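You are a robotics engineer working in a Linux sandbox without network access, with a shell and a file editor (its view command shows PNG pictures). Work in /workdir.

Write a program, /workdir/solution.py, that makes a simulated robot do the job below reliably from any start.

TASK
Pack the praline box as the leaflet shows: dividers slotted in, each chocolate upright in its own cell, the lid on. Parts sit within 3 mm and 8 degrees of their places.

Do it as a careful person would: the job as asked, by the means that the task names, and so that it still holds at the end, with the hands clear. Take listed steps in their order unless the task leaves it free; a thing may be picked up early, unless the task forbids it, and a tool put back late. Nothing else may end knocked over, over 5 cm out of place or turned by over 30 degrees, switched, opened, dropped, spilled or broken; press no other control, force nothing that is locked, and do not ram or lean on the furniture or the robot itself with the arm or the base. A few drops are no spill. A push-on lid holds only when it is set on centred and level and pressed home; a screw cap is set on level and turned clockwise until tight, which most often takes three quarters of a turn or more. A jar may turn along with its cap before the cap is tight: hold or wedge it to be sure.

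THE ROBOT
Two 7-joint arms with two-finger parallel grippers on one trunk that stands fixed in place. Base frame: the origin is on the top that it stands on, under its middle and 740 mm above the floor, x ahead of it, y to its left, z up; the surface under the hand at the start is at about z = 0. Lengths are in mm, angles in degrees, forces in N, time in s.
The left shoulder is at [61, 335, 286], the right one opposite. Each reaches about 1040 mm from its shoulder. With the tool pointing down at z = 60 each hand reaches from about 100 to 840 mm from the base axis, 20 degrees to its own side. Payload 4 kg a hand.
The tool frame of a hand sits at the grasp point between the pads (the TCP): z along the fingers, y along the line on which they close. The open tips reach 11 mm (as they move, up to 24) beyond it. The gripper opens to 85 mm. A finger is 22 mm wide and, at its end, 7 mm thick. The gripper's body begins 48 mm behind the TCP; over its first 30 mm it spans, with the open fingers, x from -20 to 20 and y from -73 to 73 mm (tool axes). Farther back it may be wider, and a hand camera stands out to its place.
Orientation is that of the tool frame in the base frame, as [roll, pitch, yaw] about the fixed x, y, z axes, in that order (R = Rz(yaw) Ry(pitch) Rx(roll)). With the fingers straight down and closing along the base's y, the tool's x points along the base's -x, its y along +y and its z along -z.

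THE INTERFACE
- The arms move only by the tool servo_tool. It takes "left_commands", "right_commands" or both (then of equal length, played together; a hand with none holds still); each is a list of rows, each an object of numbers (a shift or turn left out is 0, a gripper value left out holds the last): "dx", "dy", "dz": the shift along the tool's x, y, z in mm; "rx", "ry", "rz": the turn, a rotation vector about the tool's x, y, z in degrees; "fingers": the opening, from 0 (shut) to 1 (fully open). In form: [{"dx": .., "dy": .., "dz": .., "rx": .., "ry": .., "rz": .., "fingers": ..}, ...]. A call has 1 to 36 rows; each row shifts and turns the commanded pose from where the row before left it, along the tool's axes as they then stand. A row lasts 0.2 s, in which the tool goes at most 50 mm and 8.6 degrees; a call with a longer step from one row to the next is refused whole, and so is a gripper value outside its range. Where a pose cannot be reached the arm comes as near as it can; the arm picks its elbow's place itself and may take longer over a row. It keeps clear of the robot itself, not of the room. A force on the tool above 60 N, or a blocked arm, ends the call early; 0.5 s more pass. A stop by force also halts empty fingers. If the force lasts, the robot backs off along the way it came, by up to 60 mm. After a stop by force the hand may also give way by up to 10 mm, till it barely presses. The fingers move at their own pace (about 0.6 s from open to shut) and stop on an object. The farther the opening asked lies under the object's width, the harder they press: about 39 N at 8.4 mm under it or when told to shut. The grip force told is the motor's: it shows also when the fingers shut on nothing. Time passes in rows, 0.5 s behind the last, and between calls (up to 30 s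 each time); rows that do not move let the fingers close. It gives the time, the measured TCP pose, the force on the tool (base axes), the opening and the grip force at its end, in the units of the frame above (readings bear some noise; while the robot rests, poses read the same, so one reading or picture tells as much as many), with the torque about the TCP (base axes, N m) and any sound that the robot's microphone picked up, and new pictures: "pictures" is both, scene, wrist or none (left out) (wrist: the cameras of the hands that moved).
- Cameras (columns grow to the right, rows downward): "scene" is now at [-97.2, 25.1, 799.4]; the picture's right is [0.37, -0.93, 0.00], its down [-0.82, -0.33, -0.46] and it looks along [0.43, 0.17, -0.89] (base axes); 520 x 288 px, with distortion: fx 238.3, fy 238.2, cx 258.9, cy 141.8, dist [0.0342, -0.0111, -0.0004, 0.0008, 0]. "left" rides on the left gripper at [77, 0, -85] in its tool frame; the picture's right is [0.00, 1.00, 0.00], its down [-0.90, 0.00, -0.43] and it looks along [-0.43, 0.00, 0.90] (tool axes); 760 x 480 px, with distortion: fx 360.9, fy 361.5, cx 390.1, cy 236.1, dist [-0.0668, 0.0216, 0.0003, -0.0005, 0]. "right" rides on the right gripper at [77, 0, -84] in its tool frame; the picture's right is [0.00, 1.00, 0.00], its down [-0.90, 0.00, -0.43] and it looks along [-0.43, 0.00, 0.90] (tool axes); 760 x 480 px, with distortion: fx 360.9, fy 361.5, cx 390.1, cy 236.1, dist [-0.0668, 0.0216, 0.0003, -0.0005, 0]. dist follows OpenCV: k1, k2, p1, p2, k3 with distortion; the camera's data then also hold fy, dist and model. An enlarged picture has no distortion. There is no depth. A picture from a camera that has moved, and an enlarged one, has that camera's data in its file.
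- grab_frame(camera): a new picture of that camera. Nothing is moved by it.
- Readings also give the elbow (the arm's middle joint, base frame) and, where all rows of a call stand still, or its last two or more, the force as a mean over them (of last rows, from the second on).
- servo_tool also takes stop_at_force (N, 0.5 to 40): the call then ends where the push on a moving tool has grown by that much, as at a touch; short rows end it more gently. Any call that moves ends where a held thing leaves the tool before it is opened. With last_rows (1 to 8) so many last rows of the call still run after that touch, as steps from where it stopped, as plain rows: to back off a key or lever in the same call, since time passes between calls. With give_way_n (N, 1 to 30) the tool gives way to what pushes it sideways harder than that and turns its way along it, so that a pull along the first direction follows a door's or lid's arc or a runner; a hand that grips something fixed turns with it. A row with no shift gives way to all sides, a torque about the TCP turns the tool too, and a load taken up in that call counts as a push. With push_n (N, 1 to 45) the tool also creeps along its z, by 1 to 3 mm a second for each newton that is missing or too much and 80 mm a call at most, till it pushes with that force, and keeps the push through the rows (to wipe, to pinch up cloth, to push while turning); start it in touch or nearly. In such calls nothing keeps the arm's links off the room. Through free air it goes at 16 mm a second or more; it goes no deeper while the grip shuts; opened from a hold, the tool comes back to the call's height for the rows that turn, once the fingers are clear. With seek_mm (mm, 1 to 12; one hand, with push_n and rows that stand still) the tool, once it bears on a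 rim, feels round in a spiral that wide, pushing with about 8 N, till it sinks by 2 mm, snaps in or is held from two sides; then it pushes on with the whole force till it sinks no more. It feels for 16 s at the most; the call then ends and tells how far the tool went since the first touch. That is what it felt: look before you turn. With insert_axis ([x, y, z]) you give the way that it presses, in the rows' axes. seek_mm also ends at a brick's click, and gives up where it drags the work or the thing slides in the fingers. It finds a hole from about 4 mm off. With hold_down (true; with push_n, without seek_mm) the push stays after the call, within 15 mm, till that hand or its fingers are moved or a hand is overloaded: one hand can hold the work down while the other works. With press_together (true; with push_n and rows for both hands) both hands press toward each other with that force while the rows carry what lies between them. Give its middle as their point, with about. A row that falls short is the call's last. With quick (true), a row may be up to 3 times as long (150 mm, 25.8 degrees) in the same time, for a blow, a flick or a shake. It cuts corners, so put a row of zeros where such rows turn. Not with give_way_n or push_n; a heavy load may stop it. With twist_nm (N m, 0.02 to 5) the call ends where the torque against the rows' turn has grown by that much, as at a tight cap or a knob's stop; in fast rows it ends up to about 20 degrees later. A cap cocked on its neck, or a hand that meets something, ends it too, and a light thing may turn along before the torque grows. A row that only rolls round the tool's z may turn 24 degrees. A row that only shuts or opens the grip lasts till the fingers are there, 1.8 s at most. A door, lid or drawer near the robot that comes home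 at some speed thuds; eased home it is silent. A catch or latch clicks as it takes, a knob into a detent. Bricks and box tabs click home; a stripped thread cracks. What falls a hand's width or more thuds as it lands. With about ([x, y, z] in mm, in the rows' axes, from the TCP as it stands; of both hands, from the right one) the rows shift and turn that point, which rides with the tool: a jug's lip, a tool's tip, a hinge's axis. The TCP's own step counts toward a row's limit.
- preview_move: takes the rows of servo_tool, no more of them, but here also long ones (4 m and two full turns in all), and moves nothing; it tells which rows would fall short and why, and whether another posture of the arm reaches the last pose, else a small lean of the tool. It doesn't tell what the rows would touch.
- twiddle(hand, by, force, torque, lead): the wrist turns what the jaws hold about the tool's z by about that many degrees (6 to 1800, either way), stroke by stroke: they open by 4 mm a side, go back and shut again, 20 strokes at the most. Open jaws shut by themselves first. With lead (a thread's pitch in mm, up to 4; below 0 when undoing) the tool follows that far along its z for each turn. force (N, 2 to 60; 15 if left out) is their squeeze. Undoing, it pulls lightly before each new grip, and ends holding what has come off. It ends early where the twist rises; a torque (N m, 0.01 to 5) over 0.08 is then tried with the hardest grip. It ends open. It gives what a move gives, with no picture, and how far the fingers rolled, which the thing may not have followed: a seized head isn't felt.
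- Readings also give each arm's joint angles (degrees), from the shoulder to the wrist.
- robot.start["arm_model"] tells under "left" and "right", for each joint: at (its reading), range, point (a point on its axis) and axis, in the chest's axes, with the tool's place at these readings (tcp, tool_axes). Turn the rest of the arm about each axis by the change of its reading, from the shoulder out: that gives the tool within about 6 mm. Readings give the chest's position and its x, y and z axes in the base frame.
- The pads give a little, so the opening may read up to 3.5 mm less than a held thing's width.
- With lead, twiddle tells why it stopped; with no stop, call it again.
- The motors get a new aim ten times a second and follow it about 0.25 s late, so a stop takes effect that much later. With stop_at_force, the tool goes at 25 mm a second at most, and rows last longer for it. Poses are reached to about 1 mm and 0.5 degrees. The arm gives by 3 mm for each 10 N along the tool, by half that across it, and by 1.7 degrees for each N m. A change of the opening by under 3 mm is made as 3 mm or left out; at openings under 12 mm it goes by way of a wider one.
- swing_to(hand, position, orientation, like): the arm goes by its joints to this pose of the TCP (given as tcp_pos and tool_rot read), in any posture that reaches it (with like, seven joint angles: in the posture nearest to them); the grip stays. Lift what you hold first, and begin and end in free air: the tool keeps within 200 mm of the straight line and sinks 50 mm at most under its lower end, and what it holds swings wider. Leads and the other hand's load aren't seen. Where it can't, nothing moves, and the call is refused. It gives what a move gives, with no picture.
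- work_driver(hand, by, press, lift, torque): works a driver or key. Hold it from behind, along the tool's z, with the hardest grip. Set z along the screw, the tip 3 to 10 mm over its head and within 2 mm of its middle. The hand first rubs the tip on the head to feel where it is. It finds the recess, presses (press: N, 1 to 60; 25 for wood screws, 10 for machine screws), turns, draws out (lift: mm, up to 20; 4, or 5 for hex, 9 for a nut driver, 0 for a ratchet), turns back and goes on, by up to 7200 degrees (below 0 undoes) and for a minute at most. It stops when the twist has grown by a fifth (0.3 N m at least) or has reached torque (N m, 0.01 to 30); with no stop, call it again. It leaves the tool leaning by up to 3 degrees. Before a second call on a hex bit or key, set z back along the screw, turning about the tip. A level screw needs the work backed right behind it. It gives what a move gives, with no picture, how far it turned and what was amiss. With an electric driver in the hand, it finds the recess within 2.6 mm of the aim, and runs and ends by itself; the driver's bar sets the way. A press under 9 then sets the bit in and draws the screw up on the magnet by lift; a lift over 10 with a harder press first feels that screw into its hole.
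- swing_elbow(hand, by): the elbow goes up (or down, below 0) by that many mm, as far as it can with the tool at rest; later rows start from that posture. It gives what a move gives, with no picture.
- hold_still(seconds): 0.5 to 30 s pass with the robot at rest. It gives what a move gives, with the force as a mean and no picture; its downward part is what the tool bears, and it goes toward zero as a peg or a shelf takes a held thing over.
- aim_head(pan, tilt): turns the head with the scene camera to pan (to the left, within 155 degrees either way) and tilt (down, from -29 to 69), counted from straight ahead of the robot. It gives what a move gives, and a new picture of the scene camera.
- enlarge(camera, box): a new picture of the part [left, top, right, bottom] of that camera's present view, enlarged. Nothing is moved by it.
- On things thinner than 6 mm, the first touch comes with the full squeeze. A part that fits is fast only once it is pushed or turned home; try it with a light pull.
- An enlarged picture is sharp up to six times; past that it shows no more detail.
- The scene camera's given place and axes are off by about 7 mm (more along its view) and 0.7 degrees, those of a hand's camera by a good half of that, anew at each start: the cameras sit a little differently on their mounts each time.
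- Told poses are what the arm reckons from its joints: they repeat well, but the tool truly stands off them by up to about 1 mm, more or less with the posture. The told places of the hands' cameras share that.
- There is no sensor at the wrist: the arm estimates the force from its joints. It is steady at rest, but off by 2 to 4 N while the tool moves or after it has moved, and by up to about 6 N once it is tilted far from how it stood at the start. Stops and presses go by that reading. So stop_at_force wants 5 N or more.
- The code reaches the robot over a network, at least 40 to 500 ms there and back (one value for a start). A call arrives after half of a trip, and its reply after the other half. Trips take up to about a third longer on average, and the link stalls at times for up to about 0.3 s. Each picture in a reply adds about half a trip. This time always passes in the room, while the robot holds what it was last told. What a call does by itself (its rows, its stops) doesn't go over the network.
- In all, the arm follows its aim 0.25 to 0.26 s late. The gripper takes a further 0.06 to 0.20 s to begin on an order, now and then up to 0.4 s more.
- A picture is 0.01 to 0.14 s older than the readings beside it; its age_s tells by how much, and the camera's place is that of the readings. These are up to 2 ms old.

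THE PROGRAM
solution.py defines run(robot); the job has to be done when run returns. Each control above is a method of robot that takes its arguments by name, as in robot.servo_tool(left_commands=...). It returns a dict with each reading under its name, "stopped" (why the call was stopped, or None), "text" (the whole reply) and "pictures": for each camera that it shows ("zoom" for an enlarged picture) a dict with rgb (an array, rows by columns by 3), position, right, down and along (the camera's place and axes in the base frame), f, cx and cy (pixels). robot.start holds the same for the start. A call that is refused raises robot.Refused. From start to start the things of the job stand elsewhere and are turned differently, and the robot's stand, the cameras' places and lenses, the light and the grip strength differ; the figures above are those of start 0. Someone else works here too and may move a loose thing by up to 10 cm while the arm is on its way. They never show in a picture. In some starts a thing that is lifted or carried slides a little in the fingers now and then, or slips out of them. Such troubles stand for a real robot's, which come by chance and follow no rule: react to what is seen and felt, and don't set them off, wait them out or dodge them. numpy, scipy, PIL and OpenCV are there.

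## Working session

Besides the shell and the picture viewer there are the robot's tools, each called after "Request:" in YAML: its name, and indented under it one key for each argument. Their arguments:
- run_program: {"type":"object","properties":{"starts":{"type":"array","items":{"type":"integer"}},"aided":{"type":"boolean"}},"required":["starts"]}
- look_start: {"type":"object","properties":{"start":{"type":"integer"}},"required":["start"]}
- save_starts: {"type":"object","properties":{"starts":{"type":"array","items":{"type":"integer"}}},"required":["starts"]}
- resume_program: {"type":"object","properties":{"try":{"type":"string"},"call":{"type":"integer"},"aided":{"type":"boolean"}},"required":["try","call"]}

Start 0 reads:
time: 0.0
left_tcp_pos: [406.3, 477.6, 274.3]
left_tool_rot: [-180.0, 0.0, -180.0]
left_ft_force: [0.0, 0.0, 0.0]
left_ft_torque: [0.0, 0.0, 0.0]
left_grip_width: 85.1
left_grasp_force: 0.0
left_joint angles: [10.4, 13.0, 41.8, 101.0, -9.2, 69.5, -146.1]
left_elbow: [158.0, 319.2, 695.0]
right_tcp_pos: [374.3, 40.1, 329.0]
right_tool_rot: [179.9, 0.0, -180.0]
right_ft_force: [0.0, 0.0, 0.0]
right_ft_torque: [0.0, 0.0, 0.0]
right_grip_width: 85.1
right_grasp_force: 0.1
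right_joint angles: [49.9, 24.2, 0.7, 71.5, -0.3, 84.2, 130.7]
right_elbow: [174.9, -202.0, 670.1]
chest position: [0.0, -0.2, 285.8]
chest axes: [[1.0, -0.0002, 0.0], [0.0002, 1.0, 0.0], [0.0, 0.0, 1.0]]
head pan, tilt: [21.7, 62.4]
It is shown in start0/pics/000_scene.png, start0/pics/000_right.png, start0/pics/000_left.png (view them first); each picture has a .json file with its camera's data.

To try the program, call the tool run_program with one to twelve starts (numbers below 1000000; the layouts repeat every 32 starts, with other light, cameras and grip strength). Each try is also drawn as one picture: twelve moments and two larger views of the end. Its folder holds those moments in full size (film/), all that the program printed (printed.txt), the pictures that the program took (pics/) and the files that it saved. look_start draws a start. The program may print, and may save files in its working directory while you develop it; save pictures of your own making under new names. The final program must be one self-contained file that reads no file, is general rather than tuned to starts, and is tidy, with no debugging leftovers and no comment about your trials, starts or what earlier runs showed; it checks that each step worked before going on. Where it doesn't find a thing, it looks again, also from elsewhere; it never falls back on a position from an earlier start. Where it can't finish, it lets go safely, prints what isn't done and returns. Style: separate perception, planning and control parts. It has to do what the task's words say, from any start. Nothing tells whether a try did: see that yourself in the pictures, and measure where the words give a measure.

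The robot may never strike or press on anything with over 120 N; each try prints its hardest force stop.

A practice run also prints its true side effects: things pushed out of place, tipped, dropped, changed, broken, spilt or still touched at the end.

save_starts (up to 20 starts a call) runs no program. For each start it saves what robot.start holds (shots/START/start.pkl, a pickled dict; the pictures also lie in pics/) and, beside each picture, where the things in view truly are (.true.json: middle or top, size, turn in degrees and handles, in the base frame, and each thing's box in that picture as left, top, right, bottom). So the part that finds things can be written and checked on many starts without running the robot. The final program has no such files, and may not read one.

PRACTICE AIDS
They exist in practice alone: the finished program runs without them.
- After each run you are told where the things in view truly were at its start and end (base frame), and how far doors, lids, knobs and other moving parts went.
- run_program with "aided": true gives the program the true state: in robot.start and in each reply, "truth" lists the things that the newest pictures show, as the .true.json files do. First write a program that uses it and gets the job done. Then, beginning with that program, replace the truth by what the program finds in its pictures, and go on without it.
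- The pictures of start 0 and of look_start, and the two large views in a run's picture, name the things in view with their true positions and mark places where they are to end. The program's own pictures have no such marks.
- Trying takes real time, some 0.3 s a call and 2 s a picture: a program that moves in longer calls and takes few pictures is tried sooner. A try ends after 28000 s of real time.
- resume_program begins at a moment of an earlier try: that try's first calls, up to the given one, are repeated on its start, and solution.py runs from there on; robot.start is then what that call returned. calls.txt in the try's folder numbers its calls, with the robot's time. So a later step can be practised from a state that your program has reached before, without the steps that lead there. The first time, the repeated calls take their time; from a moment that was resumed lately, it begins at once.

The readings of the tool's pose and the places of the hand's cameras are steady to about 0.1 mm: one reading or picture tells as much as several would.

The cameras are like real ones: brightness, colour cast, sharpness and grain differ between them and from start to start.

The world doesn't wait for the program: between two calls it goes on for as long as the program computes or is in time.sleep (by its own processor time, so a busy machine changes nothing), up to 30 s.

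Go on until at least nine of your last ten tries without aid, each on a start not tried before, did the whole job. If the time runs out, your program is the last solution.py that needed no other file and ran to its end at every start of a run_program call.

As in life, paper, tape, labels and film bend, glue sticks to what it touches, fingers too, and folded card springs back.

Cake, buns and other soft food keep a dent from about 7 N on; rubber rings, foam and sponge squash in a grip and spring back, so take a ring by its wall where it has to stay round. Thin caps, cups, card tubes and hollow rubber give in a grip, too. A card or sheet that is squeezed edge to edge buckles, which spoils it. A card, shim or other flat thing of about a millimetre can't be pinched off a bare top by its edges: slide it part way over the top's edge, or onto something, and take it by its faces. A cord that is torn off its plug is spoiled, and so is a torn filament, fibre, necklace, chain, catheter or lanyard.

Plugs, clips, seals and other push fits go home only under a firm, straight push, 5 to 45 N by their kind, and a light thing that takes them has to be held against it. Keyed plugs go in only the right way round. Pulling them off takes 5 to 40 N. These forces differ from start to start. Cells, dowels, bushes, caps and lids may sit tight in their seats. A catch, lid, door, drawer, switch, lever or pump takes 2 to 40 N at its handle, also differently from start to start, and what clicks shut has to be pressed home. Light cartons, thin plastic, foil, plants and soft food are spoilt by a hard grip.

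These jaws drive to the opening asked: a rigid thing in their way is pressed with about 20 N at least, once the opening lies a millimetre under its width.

```bash
cd /workdir; ls -laR . | head -50; nproc; free -g; python3 -c "import cv2, numpy, scipy; print(cv2.__version__, numpy.__version__, scipy.__version__)"; python3 --version
```

```text
.:
total 16
drwxr-xr-x  4 agent agent 4096 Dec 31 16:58 .
drwxr-xr-x 22 root  root  4096 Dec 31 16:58 ..
drwxr-xr-x  2 agent agent 4096 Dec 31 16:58 pics
drwxr-xr-x  3 agent agent 4096 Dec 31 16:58 start0

./pics:
total 8
drwxr-xr-x 2 agent agent 4096 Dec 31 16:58 .
drwxr-xr-x 4 agent agent 4096 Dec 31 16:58 ..

./start0:
total 12
drwxr-xr-x 3 agent agent 4096 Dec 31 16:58 .
drwxr-xr-x 4 agent agent 4096 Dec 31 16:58 ..
drwxr-xr-x 2 agent agent 4096 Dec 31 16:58 pics

./start0/pics:
total 1272
drwxr-xr-x 2 agent agent   4096 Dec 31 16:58 .
drwxr-xr-x 3 agent agent   4096 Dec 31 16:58 ..
-rw-r--r-- 1 agent agent    270 Jan  1  1970 000_left.json
-rw-r--r-- 1 agent agent 490696 Jan  1  1970 000_left.png
-rw-r--r-- 1 agent agent    269 Jan  1  1970 000_right.json
-rw-r--r-- 1 agent agent 560157 Jan  1  1970 000_right.png
-rw-r--r-- 1 agent agent    272 Jan  1  1970 000_scene.json
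-rw-r--r-- 1 agent agent 227819 Jan  1  1970 000_scene.png
2
               total        used        free      shared  buff/cache   available
Mem:               3           0           3           0           0           3
Swap:              0           0           0
4.12.0 2.3.5 1.16.1
Python 3.13.15
```

View /workdir/start0/pics/000_scene.png

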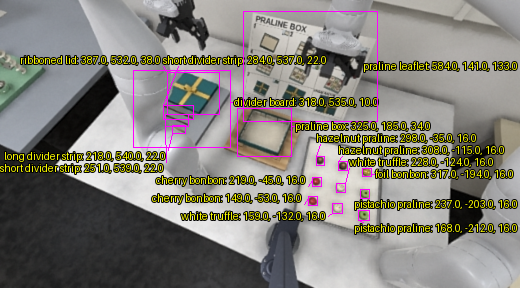

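View /workdir/start0/pics/000_right.png

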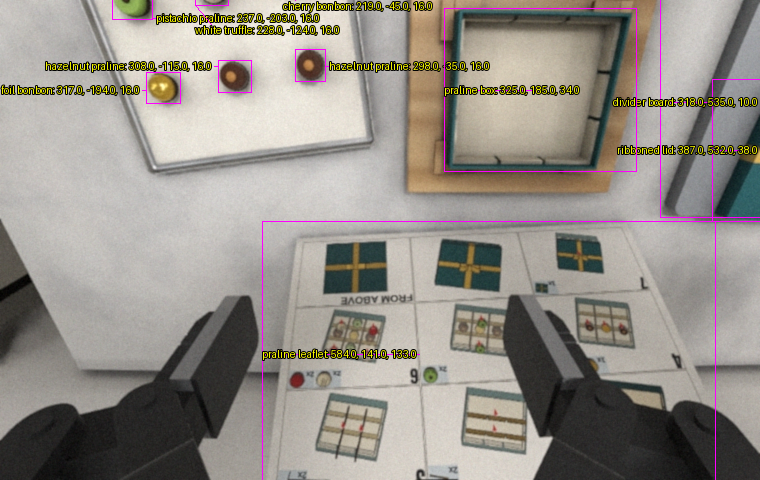

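View /workdir/start0/pics/000_left.png

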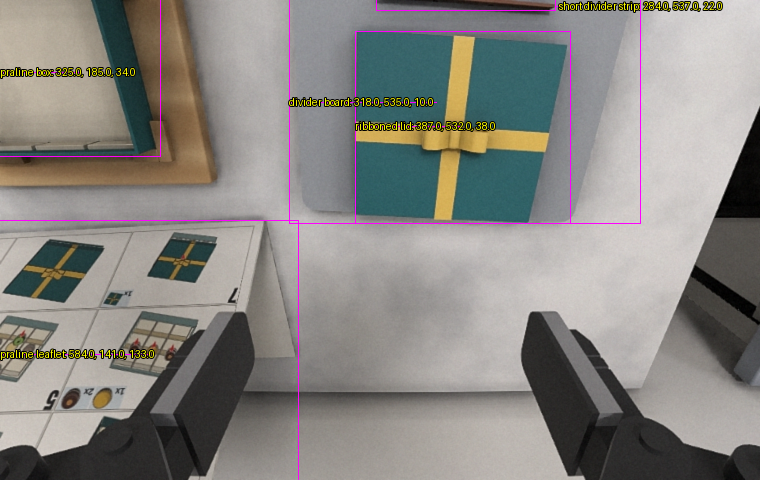

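Request:
save_starts:
  starts: [0,1,2,3,4,5,6,7,8,9,10,11]

```text
shots/0: start.pkl, pics/000_scene.true.json, pics/000_right.true.json, pics/000_left.true.json
shots/1: start.pkl, pics/000_scene.true.json, pics/000_right.true.json, pics/000_left.true.json
shots/2: start.pkl, pics/000_scene.true.json, pics/000_right.true.json, pics/000_left.true.json
shots/3: start.pkl, pics/000_scene.true.json, pics/000_right.true.json, pics/000_left.true.json
shots/4: start.pkl, pics/000_scene.true.json, pics/000_right.true.json, pics/000_left.true.json
shots/5: start.pkl, pics/000_scene.true.json, pics/000_right.true.json, pics/000_left.true.json
shots/6: start.pkl, pics/000_scene.true.json, pics/000_right.true.json, pics/000_left.true.json
shots/7: start.pkl, pics/000_scene.true.json, pics/000_right.true.json, pics/000_left.true.json
shots/8: start.pkl, pics/000_scene.true.json, pics/000_right.true.json, pics/000_left.true.json
shots/9: start.pkl, pics/000_scene.true.json, pics/000_right.true.json, pics/000_left.true.json
shots/10: start.pkl, pics/000_scene.true.json, pics/000_right.true.json, pics/000_left.true.json
shots/11: start.pkl, pics/000_scene.true.json, pics/000_right.true.json, pics/000_left.true.json
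```

Request:
look_start:
  start: 1

```text
time: 0.0
left_tcp_pos: [169.4, 662.8, 347.5]
left_tool_rot: [180.0, 0.1, -179.9]
left_ft_force: [0.0, 0.0, 0.0]
left_ft_torque: [0.0, 0.0, 0.0]
left_grip_width: 85.2
left_grasp_force: 0.0
left_joint angles: [-52.8, 5.1, 21.6, 94.0, -2.0, 81.2, -105.5]
left_elbow: [79.0, 365.0, 705.1]
right_tcp_pos: [371.4, 63.2, 237.4]
right_tool_rot: [179.9, 0.1, 179.9]
right_ft_force: [0.0, 0.0, 0.0]
right_ft_torque: [0.0, 0.0, 0.0]
right_grip_width: 85.2
right_grasp_force: 0.1
right_joint angles: [51.1, 29.2, -0.7, 80.6, 0.5, 70.1, 128.1]
right_elbow: [193.0, -174.0, 652.9]
chest position: [-0.0, 0.1, 285.8]
chest axes: [[1.0, -0.0002, 0.0], [0.0002, 1.0, 0.0], [0.0, 0.0, 1.0]]
head pan, tilt: [22.1, 62.8]
pictures: runs/002_start1/pics/000_scene.png, runs/002_start1/pics/000_right.png, runs/002_start1/pics/000_left.png
```

```bash
cd /workdir; ls; ls shots/0 shots/0/pics; cat shots/0/pics/000_scene.true.json; echo; cat shots/0/pics/000_scene.json; echo; cat shots/0/pics/000_left.json
```

```text
pics
runs
shots
start0
shots/0:
pics
start.pkl

shots/0/pics:
000_left.json
000_left.png
000_left.true.json
000_right.json
000_right.png
000_right.true.json
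000_scene.json
000_scene.png
000_scene.true.json
{"time_s": 0.0, "things": [{"name": "long divider strip", "centre": [218.0, 540.0, 22.0], "size": [150.0, 3.0, 18.0], "yaw": -93.0, "tilt": 0, "foot_top_z": [13.0, 31.0], "box": [172, 125, 185, 133]}, {"name": "short divider strip", "centre": [251.0, 539.0, 22.0], "size": [138.0, 3.0, 18.0], "yaw": -93.0, "tilt": 0, "foot_top_z": [13.0, 31.0], "box": [165, 114, 188, 126]}, {"name": "short divider strip", "centre": [284.0, 537.0, 22.0], "size": [138.0, 3.0, 18.0], "yaw": -93.0, "tilt": 0, "foot_top_z": [13.0, 31.0], "box": [163, 105, 193, 119]}, {"name": "ribboned lid", "centre": [387.0, 532.0, 38.0], "size": [164.0, 152.0, 36.0], "yaw": -93.0, "tilt": 0, "foot_top_z": [20.0, 56.0], "box": [167, 72, 219, 114]}, {"name": "cherry bonbon", "centre": [219.0, -45.0, 16.0], "size": [29.0, 29.0, 23.0], "yaw": -83.0, "tilt": 0, "foot_top_z": [4.0, 27.0], "box": [312, 177, 321, 186]}, {"name": "pistachio praline", "centre": [237.0, -203.0, 16.0], "size": [29.0, 29.0, 23.0], "yaw": -43.0, "tilt": 0, "foot_top_z": [4.0, 27.0], "box": [360, 189, 369, 198]}, {"name": "white truffle", "centre": [228.0, -124.0, 16.0], "size": [29.0, 29.0, 23.0], "yaw": -3.0, "tilt": 0, "foot_top_z": [4.0, 27.0], "box": [336, 183, 345, 192]}, {"name": "hazelnut praline", "centre": [308.0, -115.0, 16.0], "size": [29.0, 29.0, 23.0], "yaw": 37.0, "tilt": 0, "foot_top_z": [4.0, 27.0], "box": [338, 161, 347, 170]}, {"name": "foil bonbon", "centre": [317.0, -194.0, 16.0], "size": [29.0, 29.0, 23.0], "yaw": 77.0, "tilt": 0, "foot_top_z": [4.0, 27.0], "box": [362, 168, 371, 176]}, {"name": "hazelnut praline", "centre": [298.0, -35.0, 16.0], "size": [29.0, 29.0, 23.0], "yaw": 117.0, "tilt": 0, "foot_top_z": [4.0, 27.0], "box": [316, 156, 324, 165]}, {"name": "white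 truffle", "centre": [159.0, -132.0, 16.0], "size": [29.0, 29.0, 23.0], "yaw": 157.0, "tilt": 0, "foot_top_z": [4.0, 27.0], "box": [332, 203, 342, 213]}, {"name": "pistachio praline", "centre": [168.0, -212.0, 16.0], "size": [29.0, 29.0, 23.0], "yaw": -163.0, "tilt": 0, "foot_top_z": [4.0, 27.0], "box": [358, 210, 369, 220]}, {"name": "cherry bonbon", "centre": [149.0, -53.0, 16.0], "size": [29.0, 29.0, 23.0], "yaw": -123.0, "tilt": 0, "foot_top_z": [4.0, 27.0], "box": [308, 196, 317, 205]}, {"name": "divider board", "centre": [318.0, 535.0, 10.0], "size": [270.0, 300.0, 20.0], "yaw": -93.0, "tilt": 0, "foot_top_z": [0.0, 20.0], "box": [133, 70, 230, 147]}, {"name": "praline leaflet", "centre": [584.0, 141.0, 133.0], "size": [420.0, 193.0, 265.0], "yaw": -87.0, "tilt": 0, "foot_top_z": [0.0, 265.0], "box": [243, 11, 377, 121]}, {"name": "praline box", "centre": [325.0, 185.0, 34.0], "size": [157.0, 145.0, 32.0], "yaw": -90.0, "tilt": 0, "foot_top_z": [18.0, 50.0], "box": [237, 108, 291, 156]}]}
{"position": [-97.2, 25.1, 799.4], "right": [0.3703, -0.9289, 0.0], "down": [-0.8229, -0.328, -0.4641], "along": [0.4311, 0.1718, -0.8858], "f": 238.3, "cx": 258.9, "cy": 141.8, "fy": 238.2, "dist": [0.0342, -0.0111, -0.0004, 0.0008, 0], "model": "radial", "age_s": 0.046}
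{"position": [329.4, 477.3, 360.1], "right": [0.0007, 1.0, 0.0015], "down": [0.9027, -0.0013, 0.4303], "along": [0.4303, 0.001, -0.9027], "f": 360.9, "cx": 390.1, "cy": 236.1, "fy": 361.5, "dist": [-0.0668, 0.0216, 0.0003, -0.0005, 0], "model": "radial", "age_s": 0.049}
```

View /workdir/runs/002_start1/pics/000_scene.png

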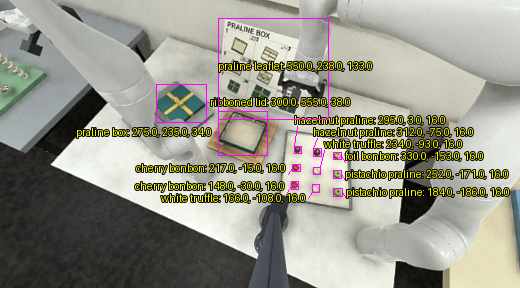

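Request:
save_starts:
  starts: [12,13,14,15,16,17,18,19,20,21,22,23,24,25,26,27,28,29,30,31]

```text
shots/12: start.pkl, pics/000_scene.true.json, pics/000_right.true.json, pics/000_left.true.json
shots/13: start.pkl, pics/000_scene.true.json, pics/000_right.true.json, pics/000_left.true.json
shots/14: start.pkl, pics/000_scene.true.json, pics/000_right.true.json, pics/000_left.true.json
shots/15: start.pkl, pics/000_scene.true.json, pics/000_right.true.json, pics/000_left.true.json
shots/16: start.pkl, pics/000_scene.true.json, pics/000_right.true.json, pics/000_left.true.json
shots/17: start.pkl, pics/000_scene.true.json, pics/000_right.true.json, pics/000_left.true.json
shots/18: start.pkl, pics/000_scene.true.json, pics/000_right.true.json, pics/000_left.true.json
shots/19: start.pkl, pics/000_scene.true.json, pics/000_right.true.json, pics/000_left.true.json
shots/20: start.pkl, pics/000_scene.true.json, pics/000_right.true.json, pics/000_left.true.json
shots/21: start.pkl, pics/000_scene.true.json, pics/000_right.true.json, pics/000_left.true.json
shots/22: start.pkl, pics/000_scene.true.json, pics/000_right.true.json, pics/000_left.true.json
shots/23: start.pkl, pics/000_scene.true.json, pics/000_right.true.json, pics/000_left.true.json
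shots/24: start.pkl, pics/000_scene.true.json, pics/000_right.true.json, pics/000_left.true.json
shots/25: start.pkl, pics/000_scene.true.json, pics/000_right.true.json, pics/000_left.true.json
shots/26: start.pkl, pics/000_scene.true.json, pics/000_right.true.json, pics/000_left.true.json
shots/27: start.pkl, pics/000_scene.true.json, pics/000_right.true.json, pics/000_left.true.json
shots/28: start.pkl, pics/000_scene.true.json, pics/000_right.true.json, pics/000_left.true.json
shots/29: start.pkl, pics/000_scene.true.json, pics/000_right.true.json, pics/000_left.true.json
shots/30: start.pkl, pics/000_scene.true.json, pics/000_right.true.json, pics/000_left.true.json
shots/31: start.pkl, pics/000_scene.true.json, pics/000_right.true.json, pics/000_left.true.json
```

```bash
cd /workdir; cat > tab.py <<'E'
import json,pickle,sys,numpy as np
for s in range(32):
    st=pickle.load(open(f'shots/{s}/start.pkl','rb'))
    th={}
    for c in ['scene','left','right']:
        for t in json.load(open(f'shots/{s}/pics/000_{c}.true.json'))['things']:
            th[(t['name'],tuple(t['centre']))]=t
    print('==',s,'L',st['left_tcp_pos'],'R',st['right_tcp_pos'],st.get('head pan, tilt'))
    o=[]
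    for (n,c),t in sorted(th.items()):
        if any(k in n for k in ['box','lid','board','leaflet']): o.append(f"{n.split()[-1]}{[int(v) for v in c]}{[int(v) for v in t['size']]}y{int(t['yaw'])}")
    print('  ',' '.join(o))
    print('  ',' '.join(f"{n.split()[0]}{[int(v) for v in c]}{int(t['size'][0])}y{int(t['yaw'])}" for (n,c),t in sorted(th.items()) if 'strip' in n))
    print('  ',' '.join(f"{n[:4]}{[int(v) for v in c[:2]]}" for (n,c),t in sorted(th.items()) if not any(k in n for k in ['box','lid','board','leaflet','strip'])), set(tuple(t['size']) for (n,c),t in th.items() if not any(k in n for k in ['box','lid','board','leaflet','strip'])))
E
python3 tab.py; python3 -c "
import pickle
st=pickle.load(open('/workdir/shots/0/start.pkl','rb'))
for k,v in st.items():
    if k=='pictures':
        for c,p in v.items(): print(c,{a:(b if a!='rgb' else b.shape) for a,b in p.items()})
    else: print(k,':',repr(v)[:2500])
"
```

```text
== 0 L [406.3, 477.6, 274.3] R [374.3, 40.1, 329.0] [21.7, 62.4]
   board[318, 535, 10][270, 300, 20]y-93 box[325, 185, 34][157, 145, 32]y-90 leaflet[584, 141, 133][420, 193, 265]y-87 lid[387, 532, 38][164, 152, 36]y-93
   long[218, 540, 22]150y-93 short[251, 539, 22]138y-93 short[284, 537, 22]138y-93
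   cher[149, -53] cher[219, -45] foil[317, -194] haze[298, -35] haze[308, -115] pist[168, -212] pist[237, -203] whit[159, -132] whit[228, -124] {(29.0, 29.0, 23.0)}
== 1 L [169.4, 662.8, 347.5] R [371.4, 63.2, 237.4] [22.1, 62.8]
   box[275, 235, 34][157, 145, 32]y-90 leaflet[550, 238, 133][420, 193, 265]y-91 lid[300, 555, 38][164, 152, 36]y-110
   long[110, 625, 22]150y-110 long[141, 613, 22]150y-110 short[172, 602, 22]138y-110 short[203, 591, 22]138y-110
   cher[148, -30] cher[217, -15] foil[330, -153] haze[295, 3] haze[312, -75] pist[184, -186] pist[252, -171] whit[166, -108] whit[234, -93] {(29.0, 29.0, 23.0)}
== 2 L [452.8, -81.1, 327.2] R [499.3, -547.6, 284.1] [-32.5, 55.7]
   box[325, -215, 34][157, 145, 32]y-90 leaflet[619, -178, 133][420, 193, 265]y-92 lid[338, 92, 38][164, 152, 36]y-89
   long[136, 88, 22]150y-89 long[169, 89, 22]150y-89 short[202, 89, 22]138y-89 short[235, 90, 22]138y-89
   cher[249, -463] cher[318, -471] foil[380, -638] haze[389, -559] haze[398, -479] pack[325, -215] pral[329, -552] whit[240, -542] whit[309, -550] {(29.0, 29.0, 23.0), (240.0, 220.0, 26.0), (270.0, 300.0, 12.0)}
== 3 L [207.7, 781.5, 269.4] R [376.3, 9.4, 339.6] [25.7, 63.9]
   board[217, 581, 10][270, 300, 20]y-109 leaflet[529, 225, 133][420, 193, 265]y-86 lid[283, 559, 38][164, 152, 36]y-109
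   long[91, 624, 22]150y-109 long[123, 613, 22]150y-109 short[154, 603, 22]138y-109 short[185, 592, 22]138y-109
   cher[130, -35] cher[200, -31] foil[289, -186] haze[280, -26] haze[285, -106] pist[140, -195] pist[210, -191] whit[135, -115] whit[205, -111] {(29.0, 29.0, 23.0)}
== 4 L [537.8, 78.6, 304.3] R [410.1, -356.9, 340.1] [-4.2, 65.9]
   box[325, 35, 34][157, 145, 32]y-90 leaflet[622, 18, 133][420, 193, 265]y-91 lid[359, 348, 38][164, 152, 36]y-82
   long[159, 318, 22]150y-82 long[192, 323, 22]150y-82 short[225, 328, 22]138y-82 short[257, 333, 22]138y-82
   cher[198, -256] cher[261, -226] foil[402, -336] haze[333, -191] haze[368, -264] pist[267, -400] pist[330, -370] whit[232, -328] whit[296, -298] {(29.0, 29.0, 23.0)}
== 5 L [452.2, -83.7, 290.0] R [208.5, -781.8, 277.6] [-19.8, 66.4]
   box[325, -215, 34][157, 145, 32]y-90 lid[333, 80, 38][164, 152, 36]y-99
   long[133, 113, 22]150y-99 long[166, 108, 22]150y-99 short[198, 102, 22]138y-99 short[231, 97, 22]138y-99
   cher[163, -491] cher[233, -485] foil[326, -638] haze[313, -479] haze[319, -559] pack[325, -215] pist[176, -651] pist[246, -645] whit[170, -571] whit[239, -565] {(29.0, 29.0, 23.0), (240.0, 220.0, 26.0)}
== 6 L [543.5, -2.6, 300.1] R [171.4, -662.5, 354.3] [-25.1, 65.3]
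   leaflet[615, -209, 133][420, 193, 265]y-91 lid[329, 94, 38][164, 152, 36]y-94
   long[128, 108, 22]150y-94 long[161, 105, 22]150y-94 short[193, 103, 22]138y-94 short[226, 101, 22]138y-94
   cher[252, -448] cher[316, -477] foil[323, -656] haze[356, -583] haze[389, -510] pist[186, -594] pist[250, -623] pral[301, -558] whit[219, -521] whit[283, -550] {(29.0, 29.0, 23.0), (270.0, 300.0, 12.0)}
== 7 L [541.0, 51.3, 283.9] R [463.5, -470.3, 295.9] [-13.2, 66.9]
   box[325, -15, 34][157, 145, 32]y-90 leaflet[611, -95, 133][420, 193, 265]y-93 lid[370, 337, 38][164, 152, 36]y-85
   long[169, 319, 22]150y-85 long[202, 322, 22]150y-85 short[235, 325, 22]138y-85 short[267, 328, 22]138y-85
   cher[230, -283] cher[300, -279] foil[389, -434] haze[380, -274] haze[385, -354] pist[239, -443] pist[309, -438] whit[235, -363] whit[305, -359] {(29.0, 29.0, 23.0)}
== 8 L [459.8, -13.2, 366.7] R [410.3, -473.9, 331.3] [10.2, 62.0]
   leaflet[623, -25, 133][420, 193, 265]y-89 lid[381, 288, 38][164, 152, 36]y-88
   long[179, 282, 22]150y-88 long[212, 283, 22]150y-88 short[245, 284, 22]138y-88 short[278, 285, 22]138y-88
   cher[257, -253] cher[327, -259] foil[393, -425] haze[400, -346] haze[406, -266] pist[244, -413] pist[313, -419] pral[340, -341] whit[250, -333] whit[320, -339] {(29.0, 29.0, 23.0), (270.0, 300.0, 12.0)}
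== 9 L [457.4, -49.0, 366.7] R [170.7, -662.5, 366.6] [-33.4, 64.7]
   leaflet[622, -214, 133][420, 193, 265]y-88 lid[406, 83, 38][164, 152, 36]y-84
   long[206, 61, 22]150y-84 long[238, 65, 22]150y-84 short[271, 68, 22]138y-84 short[304, 72, 22]138y-84
   cher[170, -484] cher[239, -475] foil[339, -624] haze[319, -465] haze[329, -544] pist[191, -643] pist[260, -634] pral[270, -552] whit[180, -564] whit[250, -555] {(29.0, 29.0, 23.0), (270.0, 300.0, 12.0)}
== 10 L [459.6, 15.3, 366.4] R [417.0, -440.6, 297.5] [6.6, 59.5]
   leaflet[603, -101, 133][420, 193, 265]y-92 lid[361, 285, 38][164, 152, 36]y-102
   long[163, 325, 22]150y-102 long[196, 319, 22]150y-102 short[228, 312, 22]138y-102 short[260, 306, 22]138y-102
   cher[210, -295] cher[279, -285] foil[382, -432] haze[358, -273] haze[370, -352] pist[233, -454] pist[303, -443] pral[311, -361] whit[222, -375] whit[291, -364] {(29.0, 29.0, 23.0), (270.0, 300.0, 12.0)}
== 11 L [455.1, -66.4, 367.1] R [380.0, -498.9, 361.3] [-11.1, 59.0]
   box[325, -215, 34][157, 145, 32]y-90 leaflet[573, -208, 133][420, 193, 265]y-89 lid[324, 76, 38][164, 152, 36]y-102
   long[127, 118, 22]150y-102 long[159, 111, 22]150y-102 short[191, 104, 22]138y-102 short[223, 98, 22]138y-102
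   cher[215, -471] cher[285, -477] foil[353, -642] haze[359, -562] haze[365, -483] pack[325, -215] pist[273, -636] pral[299, -558] whit[279, -556] {(29.0, 29.0, 23.0), (240.0, 220.0, 26.0), (270.0, 300.0, 12.0)}
== 12 L [453.0, 486.8, 286.4] R [375.8, -10.7, 309.6] [40.1, 65.9]
   board[291, 523, 10][270, 300, 20]y-93 box[325, 185, 34][157, 145, 32]y-90 leaflet[618, 122, 133][420, 193, 265]y-92 lid[360, 519, 38][164, 152, 36]y-93
   short[257, 525, 22]138y-93
   cher[161, -9] cher[231, -11] foil[305, -174] haze[308, -94] haze[311, -14] pack[325, 185] pist[156, -169] pist[225, -171] pral[248, -92] whit[158, -89] whit[228, -91] {(29.0, 29.0, 23.0), (240.0, 220.0, 26.0), (270.0, 300.0, 12.0)}
== 13 L [429.4, 164.9, 312.9] R [484.5, -246.3, 327.9] [-6.6, 68.8]
   box[325, 85, 34][157, 145, 32]y-90 leaflet[629, 85, 133][420, 193, 265]y-90 lid[417, 399, 38][164, 152, 36]y-86
   long[216, 384, 22]150y-86 long[248, 387, 22]150y-86 short[281, 389, 22]138y-86 short[314, 391, 22]138y-86
   cher[249, -157] cher[316, -178] foil[343, -355] haze[367, -279] haze[392, -203] pist[200, -309] pist[267, -330] whit[225, -233] whit[291, -254] {(29.0, 29.0, 23.0)}
== 14 L [539.8, 59.4, 314.6] R [383.0, -384.9, 308.5] [-13.2, 68.8]
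   leaflet[617, 16, 133][420, 193, 265]y-88 lid[403, 300, 38][164, 152, 36]y-94
   long[201, 313, 22]150y-94 long[234, 311, 22]150y-94 short[267, 309, 22]138y-94 short[300, 306, 22]138y-94
   cher[222, -256] cher[292, -262] foil[357, -429] haze[364, -349] haze[372, -270] pist[208, -416] pist[278, -422] pral[305, -344] whit[215, -336] whit[285, -342] {(29.0, 29.0, 23.0), (270.0, 300.0, 12.0)}
== 15 L [458.1, -39.1, 366.4] R [207.2, -782.3, 259.5] [-19.4, 64.4]
   leaflet[591, -171, 133][420, 193, 265]y-85 lid[353, 70, 38][164, 152, 36]y-88
   long[151, 62, 22]150y-88 long[184, 63, 22]150y-88 short[217, 65, 22]138y-88 short[250, 66, 22]138y-88
   cher[184, -473] cher[253, -460] foil[361, -603] haze[331, -446] haze[346, -524] pist[213, -630] pist[282, -618] pral[287, -535] whit[199, -552] whit[267, -539] {(29.0, 29.0, 23.0), (270.0, 300.0, 12.0)}
== 16 L [459.2, -22.9, 366.8] R [170.5, -662.2, 335.8] [-18.1, 64.9]
   leaflet[563, -147, 133][420, 193, 265]y-92 lid[328, 125, 38][164, 152, 36]y-79
   long[130, 85, 22]150y-79 long[162, 91, 22]150y-79 short[195, 98, 22]138y-79 short[227, 104, 22]138y-79
   cher[228, -489] cher[298, -481] foil[395, -631] haze[377, -472] haze[386, -552] pist[245, -648] pist[315, -640] pral[326, -558] whit[237, -568] whit[306, -560] {(29.0, 29.0, 23.0), (270.0, 300.0, 12.0)}
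== 17 L [396.0, 372.8, 300.0] R [457.5, -47.0, 266.9] [12.0, 63.2]
   board[321, 495, 10][270, 300, 20]y-80 box[325, 185, 34][157, 145, 32]y-90 leaflet[609, 197, 133][420, 193, 265]y-92 lid[389, 506, 38][164, 152, 36]y-80
   long[222, 478, 22]150y-80 short[255, 483, 22]138y-80 short[287, 489, 22]138y-80
   cher[125, -46] cher[195, -48] foil[270, -210] haze[272, -130] haze[275, -50] pist[120, -206] pist[190, -208] whit[122, -126] whit[192, -128] {(29.0, 29.0, 23.0)}
== 18 L [359.7, 109.5, 361.4] R [405.4, -217.4, 353.3] [5.6, 60.5]
   box[325, 35, 34][157, 145, 32]y-90 lid[404, 352, 38][164, 152, 36]y-90
   long[202, 350, 22]150y-90 long[235, 351, 22]150y-90 short[268, 351, 22]138y-90 short[301, 351, 22]138y-90
   cher[259, -176] cher[327, -193] foil[366, -368] haze[385, -290] haze[405, -213] pack[325, 35] pist[220, -331] pist[288, -348] whit[240, -253] whit[308, -271] {(29.0, 29.0, 23.0), (240.0, 220.0, 26.0)}
== 19 L [505.6, 449.3, 339.4] R [376.1, -23.2, 340.3] [19.6, 61.2]
   board[293, 487, 10][270, 300, 20]y-78 box[325, 185, 34][157, 145, 32]y-90 leaflet[606, 129, 133][420, 193, 265]y-88 lid[360, 501, 38][164, 152, 36]y-78
   short[227, 473, 22]138y-78 short[259, 480, 22]138y-78
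   cher[175, -25] cher[245, -20] foil[334, -175] haze[325, -16] haze[329, -96] pist[184, -184] pist[254, -180] pral[269, -99] whit[180, -105] whit[250, -100] {(29.0, 29.0, 23.0), (270.0, 300.0, 12.0)}
== 20 L [402.1, 578.1, 281.2] R [376.2, 12.8, 274.9] [40.0, 61.5]
   board[190, 568, 10][270, 300, 20]y-107 box[275, 235, 34][157, 145, 32]y-90 leaflet[579, 235, 133][420, 193, 265]y-90 lid[256, 548, 38][164, 152, 36]y-107
   long[95, 598, 22]150y-107
   cher[214, -8] cher[282, -23] foil[328, -196] haze[344, -117] haze[361, -39] pack[275, 235] pist[181, -165] pist[250, -179] pral[286, -105] whit[198, -87] whit[266, -101] {(29.0, 29.0, 23.0), (240.0, 220.0, 26.0), (270.0, 300.0, 12.0)}
== 21 L [453.1, -76.5, 366.8] R [172.1, -661.4, 310.5] [-19.7, 65.4]
   leaflet[563, -192, 133][420, 193, 265]y-93 lid[344, 121, 38][164, 152, 36]y-93
   long[143, 130, 22]150y-93 long[176, 129, 22]150y-93 short[209, 127, 22]138y-93 short[242, 126, 22]138y-93
   cher[175, -451] cher[245, -454] foil[318, -618] haze[322, -538] haze[325, -458] pist[168, -611] pist[238, -614] pral[262, -535] whit[172, -531] whit[242, -534] {(29.0, 29.0, 23.0), (270.0, 300.0, 12.0)}
== 22 L [458.3, 33.1, 366.5] R [424.1, -339.5, 297.0] [-19.7, 68.8]
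   leaflet[610, -59, 133][420, 193, 265]y-92 lid[395, 304, 38][164, 152, 36]y-84
   long[195, 281, 22]150y-84 long[227, 285, 22]150y-84 short[260, 288, 22]138y-84 short[293, 292, 22]138y-84
   cher[240, -222] cher[309, -230] foil[372, -397] haze[380, -317] haze[389, -238] pist[223, -381] pist[293, -389] pral[321, -311] whit[231, -302] whit[301, -309] {(29.0, 29.0, 23.0), (270.0, 300.0, 12.0)}
== 23 L [443.7, 120.1, 270.6] R [485.8, -244.0, 290.8] [9.1, 60.7]
   box[325, 85, 34][157, 145, 32]y-90 leaflet[629, 85, 133][420, 193, 265]y-90 lid[410, 407, 38][164, 152, 36]y-84
   long[209, 388, 22]150y-84 long[242, 391, 22]150y-84 short[275, 394, 22]138y-84 short[308, 397, 22]138y-84
   cher[219, -185] cher[286, -166] foil[408, -297] haze[363, -143] haze[385, -220] pist[264, -339] pist[331, -319] whit[241, -262] whit[309, -242] {(29.0, 29.0, 23.0)}
== 24 L [453.9, 70.4, 366.5] R [532.9, -428.2, 289.3] [-13.2, 60.0]
   box[325, -15, 34][157, 145, 32]y-90 leaflet[595, 33, 133][420, 193, 265]y-90 lid[394, 307, 38][164, 152, 36]y-93
   long[192, 316, 22]150y-93 long[225, 315, 22]150y-93 short[258, 313, 22]138y-93 short[291, 312, 22]138y-93
   cher[222, -225] cher[291, -233] foil[352, -401] haze[362, -322] haze[371, -242] pist[203, -384] pist[273, -392] whit[213, -304] whit[282, -313] {(29.0, 29.0, 23.0)}
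== 25 L [459.5, -0.7, 364.8] R [209.2, -782.0, 290.0] [-40.4, 57.8]
   leaflet[589, -267, 133][420, 193, 265]y-93 lid[345, 101, 38][164, 152, 36]y-79
   long[147, 63, 22]150y-79 long[179, 69, 22]150y-79 short[212, 75, 22]138y-79 short[244, 82, 22]138y-79
   cher[197, -470] cher[266, -480] foil[321, -651] haze[333, -571] haze[345, -492] pist[173, -628] pist[242, -638] pral[274, -562] whit[185, -549] whit[254, -559] {(29.0, 29.0, 23.0), (270.0, 300.0, 12.0)}
== 26 L [470.2, 486.1, 288.1] R [374.9, -32.1, 349.6] [16.4, 62.4]
   board[333, 533, 10][270, 300, 20]y-76 leaflet[551, 105, 133][420, 193, 265]y-91 lid[400, 550, 38][164, 152, 36]y-76
   long[236, 508, 22]150y-76 short[268, 516, 22]138y-76 short[300, 524, 22]138y-76
   cher[181, -16] cher[250, -28] foil[300, -200] haze[314, -122] haze[328, -43] pist[152, -173] pist[221, -186] pral[255, -111] whit[166, -95] whit[235, -107] {(29.0, 29.0, 23.0), (270.0, 300.0, 12.0)}
== 27 L [452.0, 301.7, 299.9] R [453.3, -77.1, 333.3] [23.1, 63.7]
   board[329, 432, 10][270, 300, 20]y-79 leaflet[618, 100, 133][420, 193, 265]y-89 lid[397, 446, 38][164, 152, 36]y-79
   long[199, 406, 22]150y-79 long[231, 413, 22]150y-79 short[264, 419, 22]138y-79 short[296, 426, 22]138y-79
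   cher[247, -59] cher[317, -60] foil[395, -221] haze[396, -141] haze[397, -61] pist[245, -219] pist[315, -220] whit[246, -139] whit[316, -140] {(29.0, 29.0, 23.0)}
== 28 L [428.8, 163.7, 342.0] R [494.0, -227.9, 282.0] [11.5, 59.7]
   leaflet[616, 74, 133][420, 193, 265]y-88 lid[402, 378, 38][164, 152, 36]y-86
   long[201, 362, 22]150y-86 long[234, 365, 22]150y-86 short[266, 368, 22]138y-86 short[299, 370, 22]138y-86
   cher[225, -140] cher[294, -151] foil[347, -322] haze[360, -243] haze[373, -164] pist[199, -298] pist[268, -309] pral[301, -234] whit[212, -219] whit[281, -230] {(29.0, 29.0, 23.0), (270.0, 300.0, 12.0)}
== 29 L [496.4, 470.7, 340.0] R [376.6, -19.8, 315.1] [21.7, 62.9]
   box[325, 185, 34][157, 145, 32]y-90 leaflet[594, 201, 133][420, 193, 265]y-86 lid[355, 525, 38][164, 152, 36]y-89
   short[219, 524, 22]138y-89 short[252, 524, 22]138y-89
   cher[185, -21] cher[254, -30] foil[312, -199] haze[323, -120] haze[333, -40] pack[325, 185] pist[163, -179] pist[233, -188] pral[263, -112] whit[174, -100] whit[243, -109] {(29.0, 29.0, 23.0), (240.0, 220.0, 26.0), (270.0, 300.0, 12.0)}
== 30 L [451.0, 386.8, 264.4] R [375.5, -27.9, 264.4] [18.2, 62.9]
   board[341, 478, 10][270, 300, 20]y-97 leaflet[596, 66, 133][420, 193, 265]y-91 lid[409, 469, 38][164, 152, 36]y-97
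   long[241, 491, 22]150y-97 short[274, 487, 22]138y-97 short[307, 482, 22]138y-97
   cher[145, -59] cher[215, -55] foil[302, -212] haze[295, -52] haze[299, -132] pist[152, -218] pist[222, -215] pral[239, -134] whit[149, -138] whit[219, -135] {(29.0, 29.0, 23.0), (270.0, 300.0, 12.0)}
== 31 L [459.6, -7.2, 366.9] R [64.0, -801.8, 308.4] [-34.7, 67.3]
   box[325, -215, 34][157, 145, 32]y-90 leaflet[585, -183, 133][420, 193, 265]y-89 lid[354, 140, 38][164, 152, 36]y-88
   long[152, 134, 22]150y-88 long[185, 135, 22]150y-88 short[218, 136, 22]138y-88 short[251, 137, 22]138y-88
   cher[134, -460] cher[204, -456] foil[291, -612] haze[284, -452] haze[288, -532] pist[142, -619] pist[211, -616] whit[138, -539] whit[208, -536] {(29.0, 29.0, 23.0)}
stopped : None
text : 'time: 0.0\nleft_tcp_pos: [406.3, 477.6, 274.3]\nleft_tool_rot: [-180.0, 0.0, -180.0]\nleft_ft_force: [0.0, 0.0, 0.0]\nleft_ft_torque: [0.0, 0.0, 0.0]\nleft_grip_width: 85.1\nleft_grasp_force: 0.0\nleft_joint angles: [10.4, 13.0, 41.8, 101.0, -9.2, 69.5, -146.1]\nleft_elbow: [158.0, 319.2, 695.0]\nright_tcp_pos: [374.3, 40.1, 329.0]\nright_tool_rot: [179.9, 0.0, -180.0]\nright_ft_force: [0.0, 0.0, 0.0]\nright_ft_torque: [0.0, 0.0, 0.0]\nright_grip_width: 85.1\nright_grasp_force: 0.1\nright_joint angles: [49.9, 24.2, 0.7, 71.5, -0.3, 84.2, 130.7]\nright_elbow: [174.9, -202.0, 670.1]\nchest position: [0.0, -0.2, 285.8]\nchest axes: [[1.0, -0.0002, 0.0], [0.0002, 1.0, 0.0], [0.0, 0.0, 1.0]]\nhead pan, tilt: [21.7, 62.4]'
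time : 0.0
left_tcp_pos : [406.3, 477.6, 274.3]
left_tool_rot : [-180.0, 0.0, -180.0]
left_ft_force : [0.0, 0.0, 0.0]
left_ft_torque : [0.0, 0.0, 0.0]
left_grip_width : 85.1
left_grasp_force : 0.0
left_joint angles : [10.4, 13.0, 41.8, 101.0, -9.2, 69.5, -146.1]
left_elbow : [158.0, 319.2, 695.0]
right_tcp_pos : [374.3, 40.1, 329.0]
right_tool_rot : [179.9, 0.0, -180.0]
right_ft_force : [0.0, 0.0, 0.0]
right_ft_torque : [0.0, 0.0, 0.0]
right_grip_width : 85.1
right_grasp_force : 0.1
right_joint angles : [49.9, 24.2, 0.7, 71.5, -0.3, 84.2, 130.7]
right_elbow : [174.9, -202.0, 670.1]
chest position : [0.0, -0.2, 285.8]
chest axes : [[1.0, -0.0002, 0.0], [0.0002, 1.0, 0.0], [0.0, 0.0, 1.0]]
head pan, tilt : [21.7, 62.4]
scene {'position': array([-97.2,  25.1, 799.4]), 'right': array([ 0.3703, -0.9289,  0.    ]), 'down': array([-0.8229, -0.328 , -0.4641]), 'along': array([ 0.4311,  0.1718, -0.8858]), 'f': 238.3, 'cx': 258.9, 'cy': 141.8, 'fy': 238.2, 'dist': array([ 0.0342, -0.0111, -0.0004,  0.0008,  0.    ]), 'model': 'radial', 'age_s': 0.046, 'rgb': (288, 520, 3)}
right {'position': array([296.6,  40.1, 413.5]), 'right': array([0.001 , 1.    , 0.0018]), 'down': array([ 0.9024, -0.0017,  0.4308]), 'along': array([ 0.4308,  0.0012, -0.9024]), 'f': 360.9, 'cx': 390.1, 'cy': 236.1, 'fy': 361.5, 'dist': array([-0.0668,  0.0216,  0.0003, -0.0005,  0.    ]), 'model': 'radial', 'age_s': 0.032, 'rgb': (480, 760, 3)}
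left {'position': array([329.4, 477.3, 360.1]), 'right': array([7.0e-04, 1.0e+00, 1.5e-03]), 'down': array([ 0.9027, -0.0013,  0.4303]), 'along': array([ 0.4303,  0.001 , -0.9027]), 'f': 360.9, 'cx': 390.1, 'cy': 236.1, 'fy': 361.5, 'dist': array([-0.0668,  0.0216,  0.0003, -0.0005,  0.    ]), 'model': 'radial', 'age_s': 0.049, 'rgb': (480, 760, 3)}
arm_model : {'left': {'at': [10.4, 12.99, 41.83, 100.96, -9.19, 69.51, -146.05], 'range': [[-175.0, 175.0], [-126.0, 126.0], [-175.0, 175.0], [2.0, 145.0], [-175.0, 175.0], [-117.0, 117.0], [-175.0, 175.0]], 'point': [[60.0, 330.0, -128.3], [61.0, 335.3, 0.0], [108.6, 333.0, 205.0], [158.4, 319.1, 409.1], [323.6, 422.6, 335.2], [406.0, 477.9, 298.2], [406.1, 477.8, 130.7]], 'axis': [[0.0, 0.0, -1.0], [0.1806, 0.9836, 0.0], [0.2211, -0.0406, 0.9744], [-0.5046, 0.8502, 0.1499], [0.7773, 0.523, -0.3497], [-0.5582, 0.8297, 0.0003], [0.0001, 0.0004, -1.0]], 'slides': [False, False, False, False, False, False, False], 'tcp': [406.1, 477.9, -11.3], 'tool_axes': [[-1.0, 0.0003, -0.0001], [0.0003, 1.0, 0.0004], [0.0001, 0.0004, -1.0]]}, 'right': {'at': [49.93, 24.18, 0.69, 71.52, -0.3, 84.24, 130.71], 'range': [[-175.0, 175.0], [-126.0, 126.0], [-175.0, 175.0], [2.0, 145.0], [-175.0, 175.0], [-117.0, 117.0], [-175.0, 175.0]], 'point': [[60.0, -330.0, -128.3], [64.1, -333.5, 0.0], [124.5, -271.6, 192.0], [175.1, -201.5, 383.8], [305.6, -40.2, 363.1], [374.2, 39.8, 352.6], [374.2, 40.1, 185.1]], 'axis': [[0.0, 0.0, 1.0], [-0.7652, 0.6437, 0.0], [-0.2637, -0.3135, -0.9123], [-0.7581, 0.6521, -0.0049], [-0.6492, -0.7541, 0.0993], [-0.7578, 0.6525, 0.0003], [-0.0004, -0.0009, 1.0]], 'slides': [False, False, False, False, False, False, False], 'tcp': [374.2, 40.2, 43.1], 'tool_axes': [[-1.0, 0.0004, -0.0004], [0.0004, 1.0, 0.0009], [0.0004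, 0.0009, -1.0]]}}
```

```bash
cd /workdir; mkdir -p v; cat > mont.py <<'E'
import sys,cv2,numpy as np
out=sys.argv[1]; cols=int(sys.argv[2]); sc=float(sys.argv[3])
ims=[cv2.imread(f) for f in sys.argv[4:]]
ims=[cv2.resize(i,None,fx=sc,fy=sc,interpolation=cv2.INTER_AREA if sc<1 else cv2.INTER_CUBIC) for i in ims]
h=max(i.shape[0] for i in ims); w=max(i.shape[1] for i in ims)
rows=(len(ims)+cols-1)//cols
M=np.zeros((rows*h,cols*w,3),np.uint8)
for k,i in enumerate(ims):
    r,c=divmod(k,cols); M[r*h:r*h+i.shape[0],c*w:c*w+i.shape[1]]=i
    cv2.putText(M,sys.argv[4+k][-26:],(c*w+3,r*h+12),0,0.4,(0,0,255),1)
cv2.imwrite(out,M)
E
python3 mont.py v/a.png 3 1 $(for s in 0 2 3 4 5 6 7 8 9 10 11 12; do echo shots/$s/pics/000_scene.png; done)
python3 mont.py v/b.png 2 1 shots/2/pics/000_left.png shots/4/pics/000_left.png shots/13/pics/000_left.png shots/18/pics/000_left.png
python3 - <<'E'
import json,glob
seen={}
for f in glob.glob('/workdir/shots/*/pics/*.true.json'):
    for t in json.load(open(f))['things']:
        seen.setdefault(t['name'],t)
for k,v in seen.items(): print(v)
E
```

```text
{'name': 'long divider strip', 'centre': [91.0, 624.0, 22.0], 'size': [150.0, 3.0, 18.0], 'yaw': -109.0, 'tilt': 0, 'foot_top_z': [13.0, 31.0]}
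{'name': 'short divider strip', 'centre': [154.0, 603.0, 22.0], 'size': [138.0, 3.0, 18.0], 'yaw': -109.0, 'tilt': 0, 'foot_top_z': [13.0, 31.0]}
{'name': 'ribboned lid', 'centre': [283.0, 559.0, 38.0], 'size': [164.0, 152.0, 36.0], 'yaw': -109.0, 'tilt': 0, 'foot_top_z': [20.0, 56.0], 'box': [176, 86, 221, 118]}
{'name': 'cherry bonbon', 'centre': [200.0, -31.0, 16.0], 'size': [29.0, 29.0, 23.0], 'yaw': -87.0, 'tilt': 0, 'foot_top_z': [4.0, 27.0], 'box': [298, 165, 305, 171]}
{'name': 'pistachio praline', 'centre': [210.0, -191.0, 16.0], 'size': [29.0, 29.0, 23.0], 'yaw': -47.0, 'tilt': 0, 'foot_top_z': [4.0, 27.0], 'box': [333, 179, 342, 186]}
{'name': 'white truffle', 'centre': [205.0, -111.0, 16.0], 'size': [29.0, 29.0, 23.0], 'yaw': -7.0, 'tilt': 0, 'foot_top_z': [4.0, 27.0], 'box': [315, 172, 323, 178]}
{'name': 'hazelnut praline', 'centre': [285.0, -106.0, 16.0], 'size': [29.0, 29.0, 23.0], 'yaw': 33.0, 'tilt': 0, 'foot_top_z': [4.0, 27.0], 'box': [320, 156, 327, 162]}
{'name': 'foil bonbon', 'centre': [289.0, -186.0, 16.0], 'size': [29.0, 29.0, 23.0], 'yaw': 73.0, 'tilt': 0, 'foot_top_z': [4.0, 27.0], 'box': [337, 162, 345, 169]}
{'name': 'divider board', 'centre': [217.0, 581.0, 10.0], 'size': [270.0, 300.0, 20.0], 'yaw': -109.0, 'tilt': 0, 'foot_top_z': [0.0, 20.0], 'box': [147, 83, 228, 151]}
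{'name': 'praline leaflet', 'centre': [529.0, 225.0, 133.0], 'size': [420.0, 193.0, 265.0], 'yaw': -86.0, 'tilt': 0, 'foot_top_z': [0.0, 265.0], 'box': [234, 33, 331, 122]}
{'name': 'praline box', 'centre': [325.0, 85.0, 34.0], 'size': [157.0, 145.0, 32.0], 'yaw': -90.0, 'tilt': 0, 'foot_top_z': [18.0, 50.0], 'box': [239, 129, 277, 161]}
{'name': 'praline tray', 'centre': [340.0, -341.0, 6.0], 'size': [270.0, 300.0, 12.0], 'yaw': -95.0, 'tilt': 0, 'foot_top_z': [0.0, 12.0], 'box': [334, 119, 417, 208]}
{'name': 'packing jig', 'centre': [325.0, -215.0, 13.0], 'size': [240.0, 220.0, 26.0], 'yaw': -90.0, 'tilt': 0, 'foot_top_z': [0.0, 26.0], 'box': [236, 94, 300, 148]}
```

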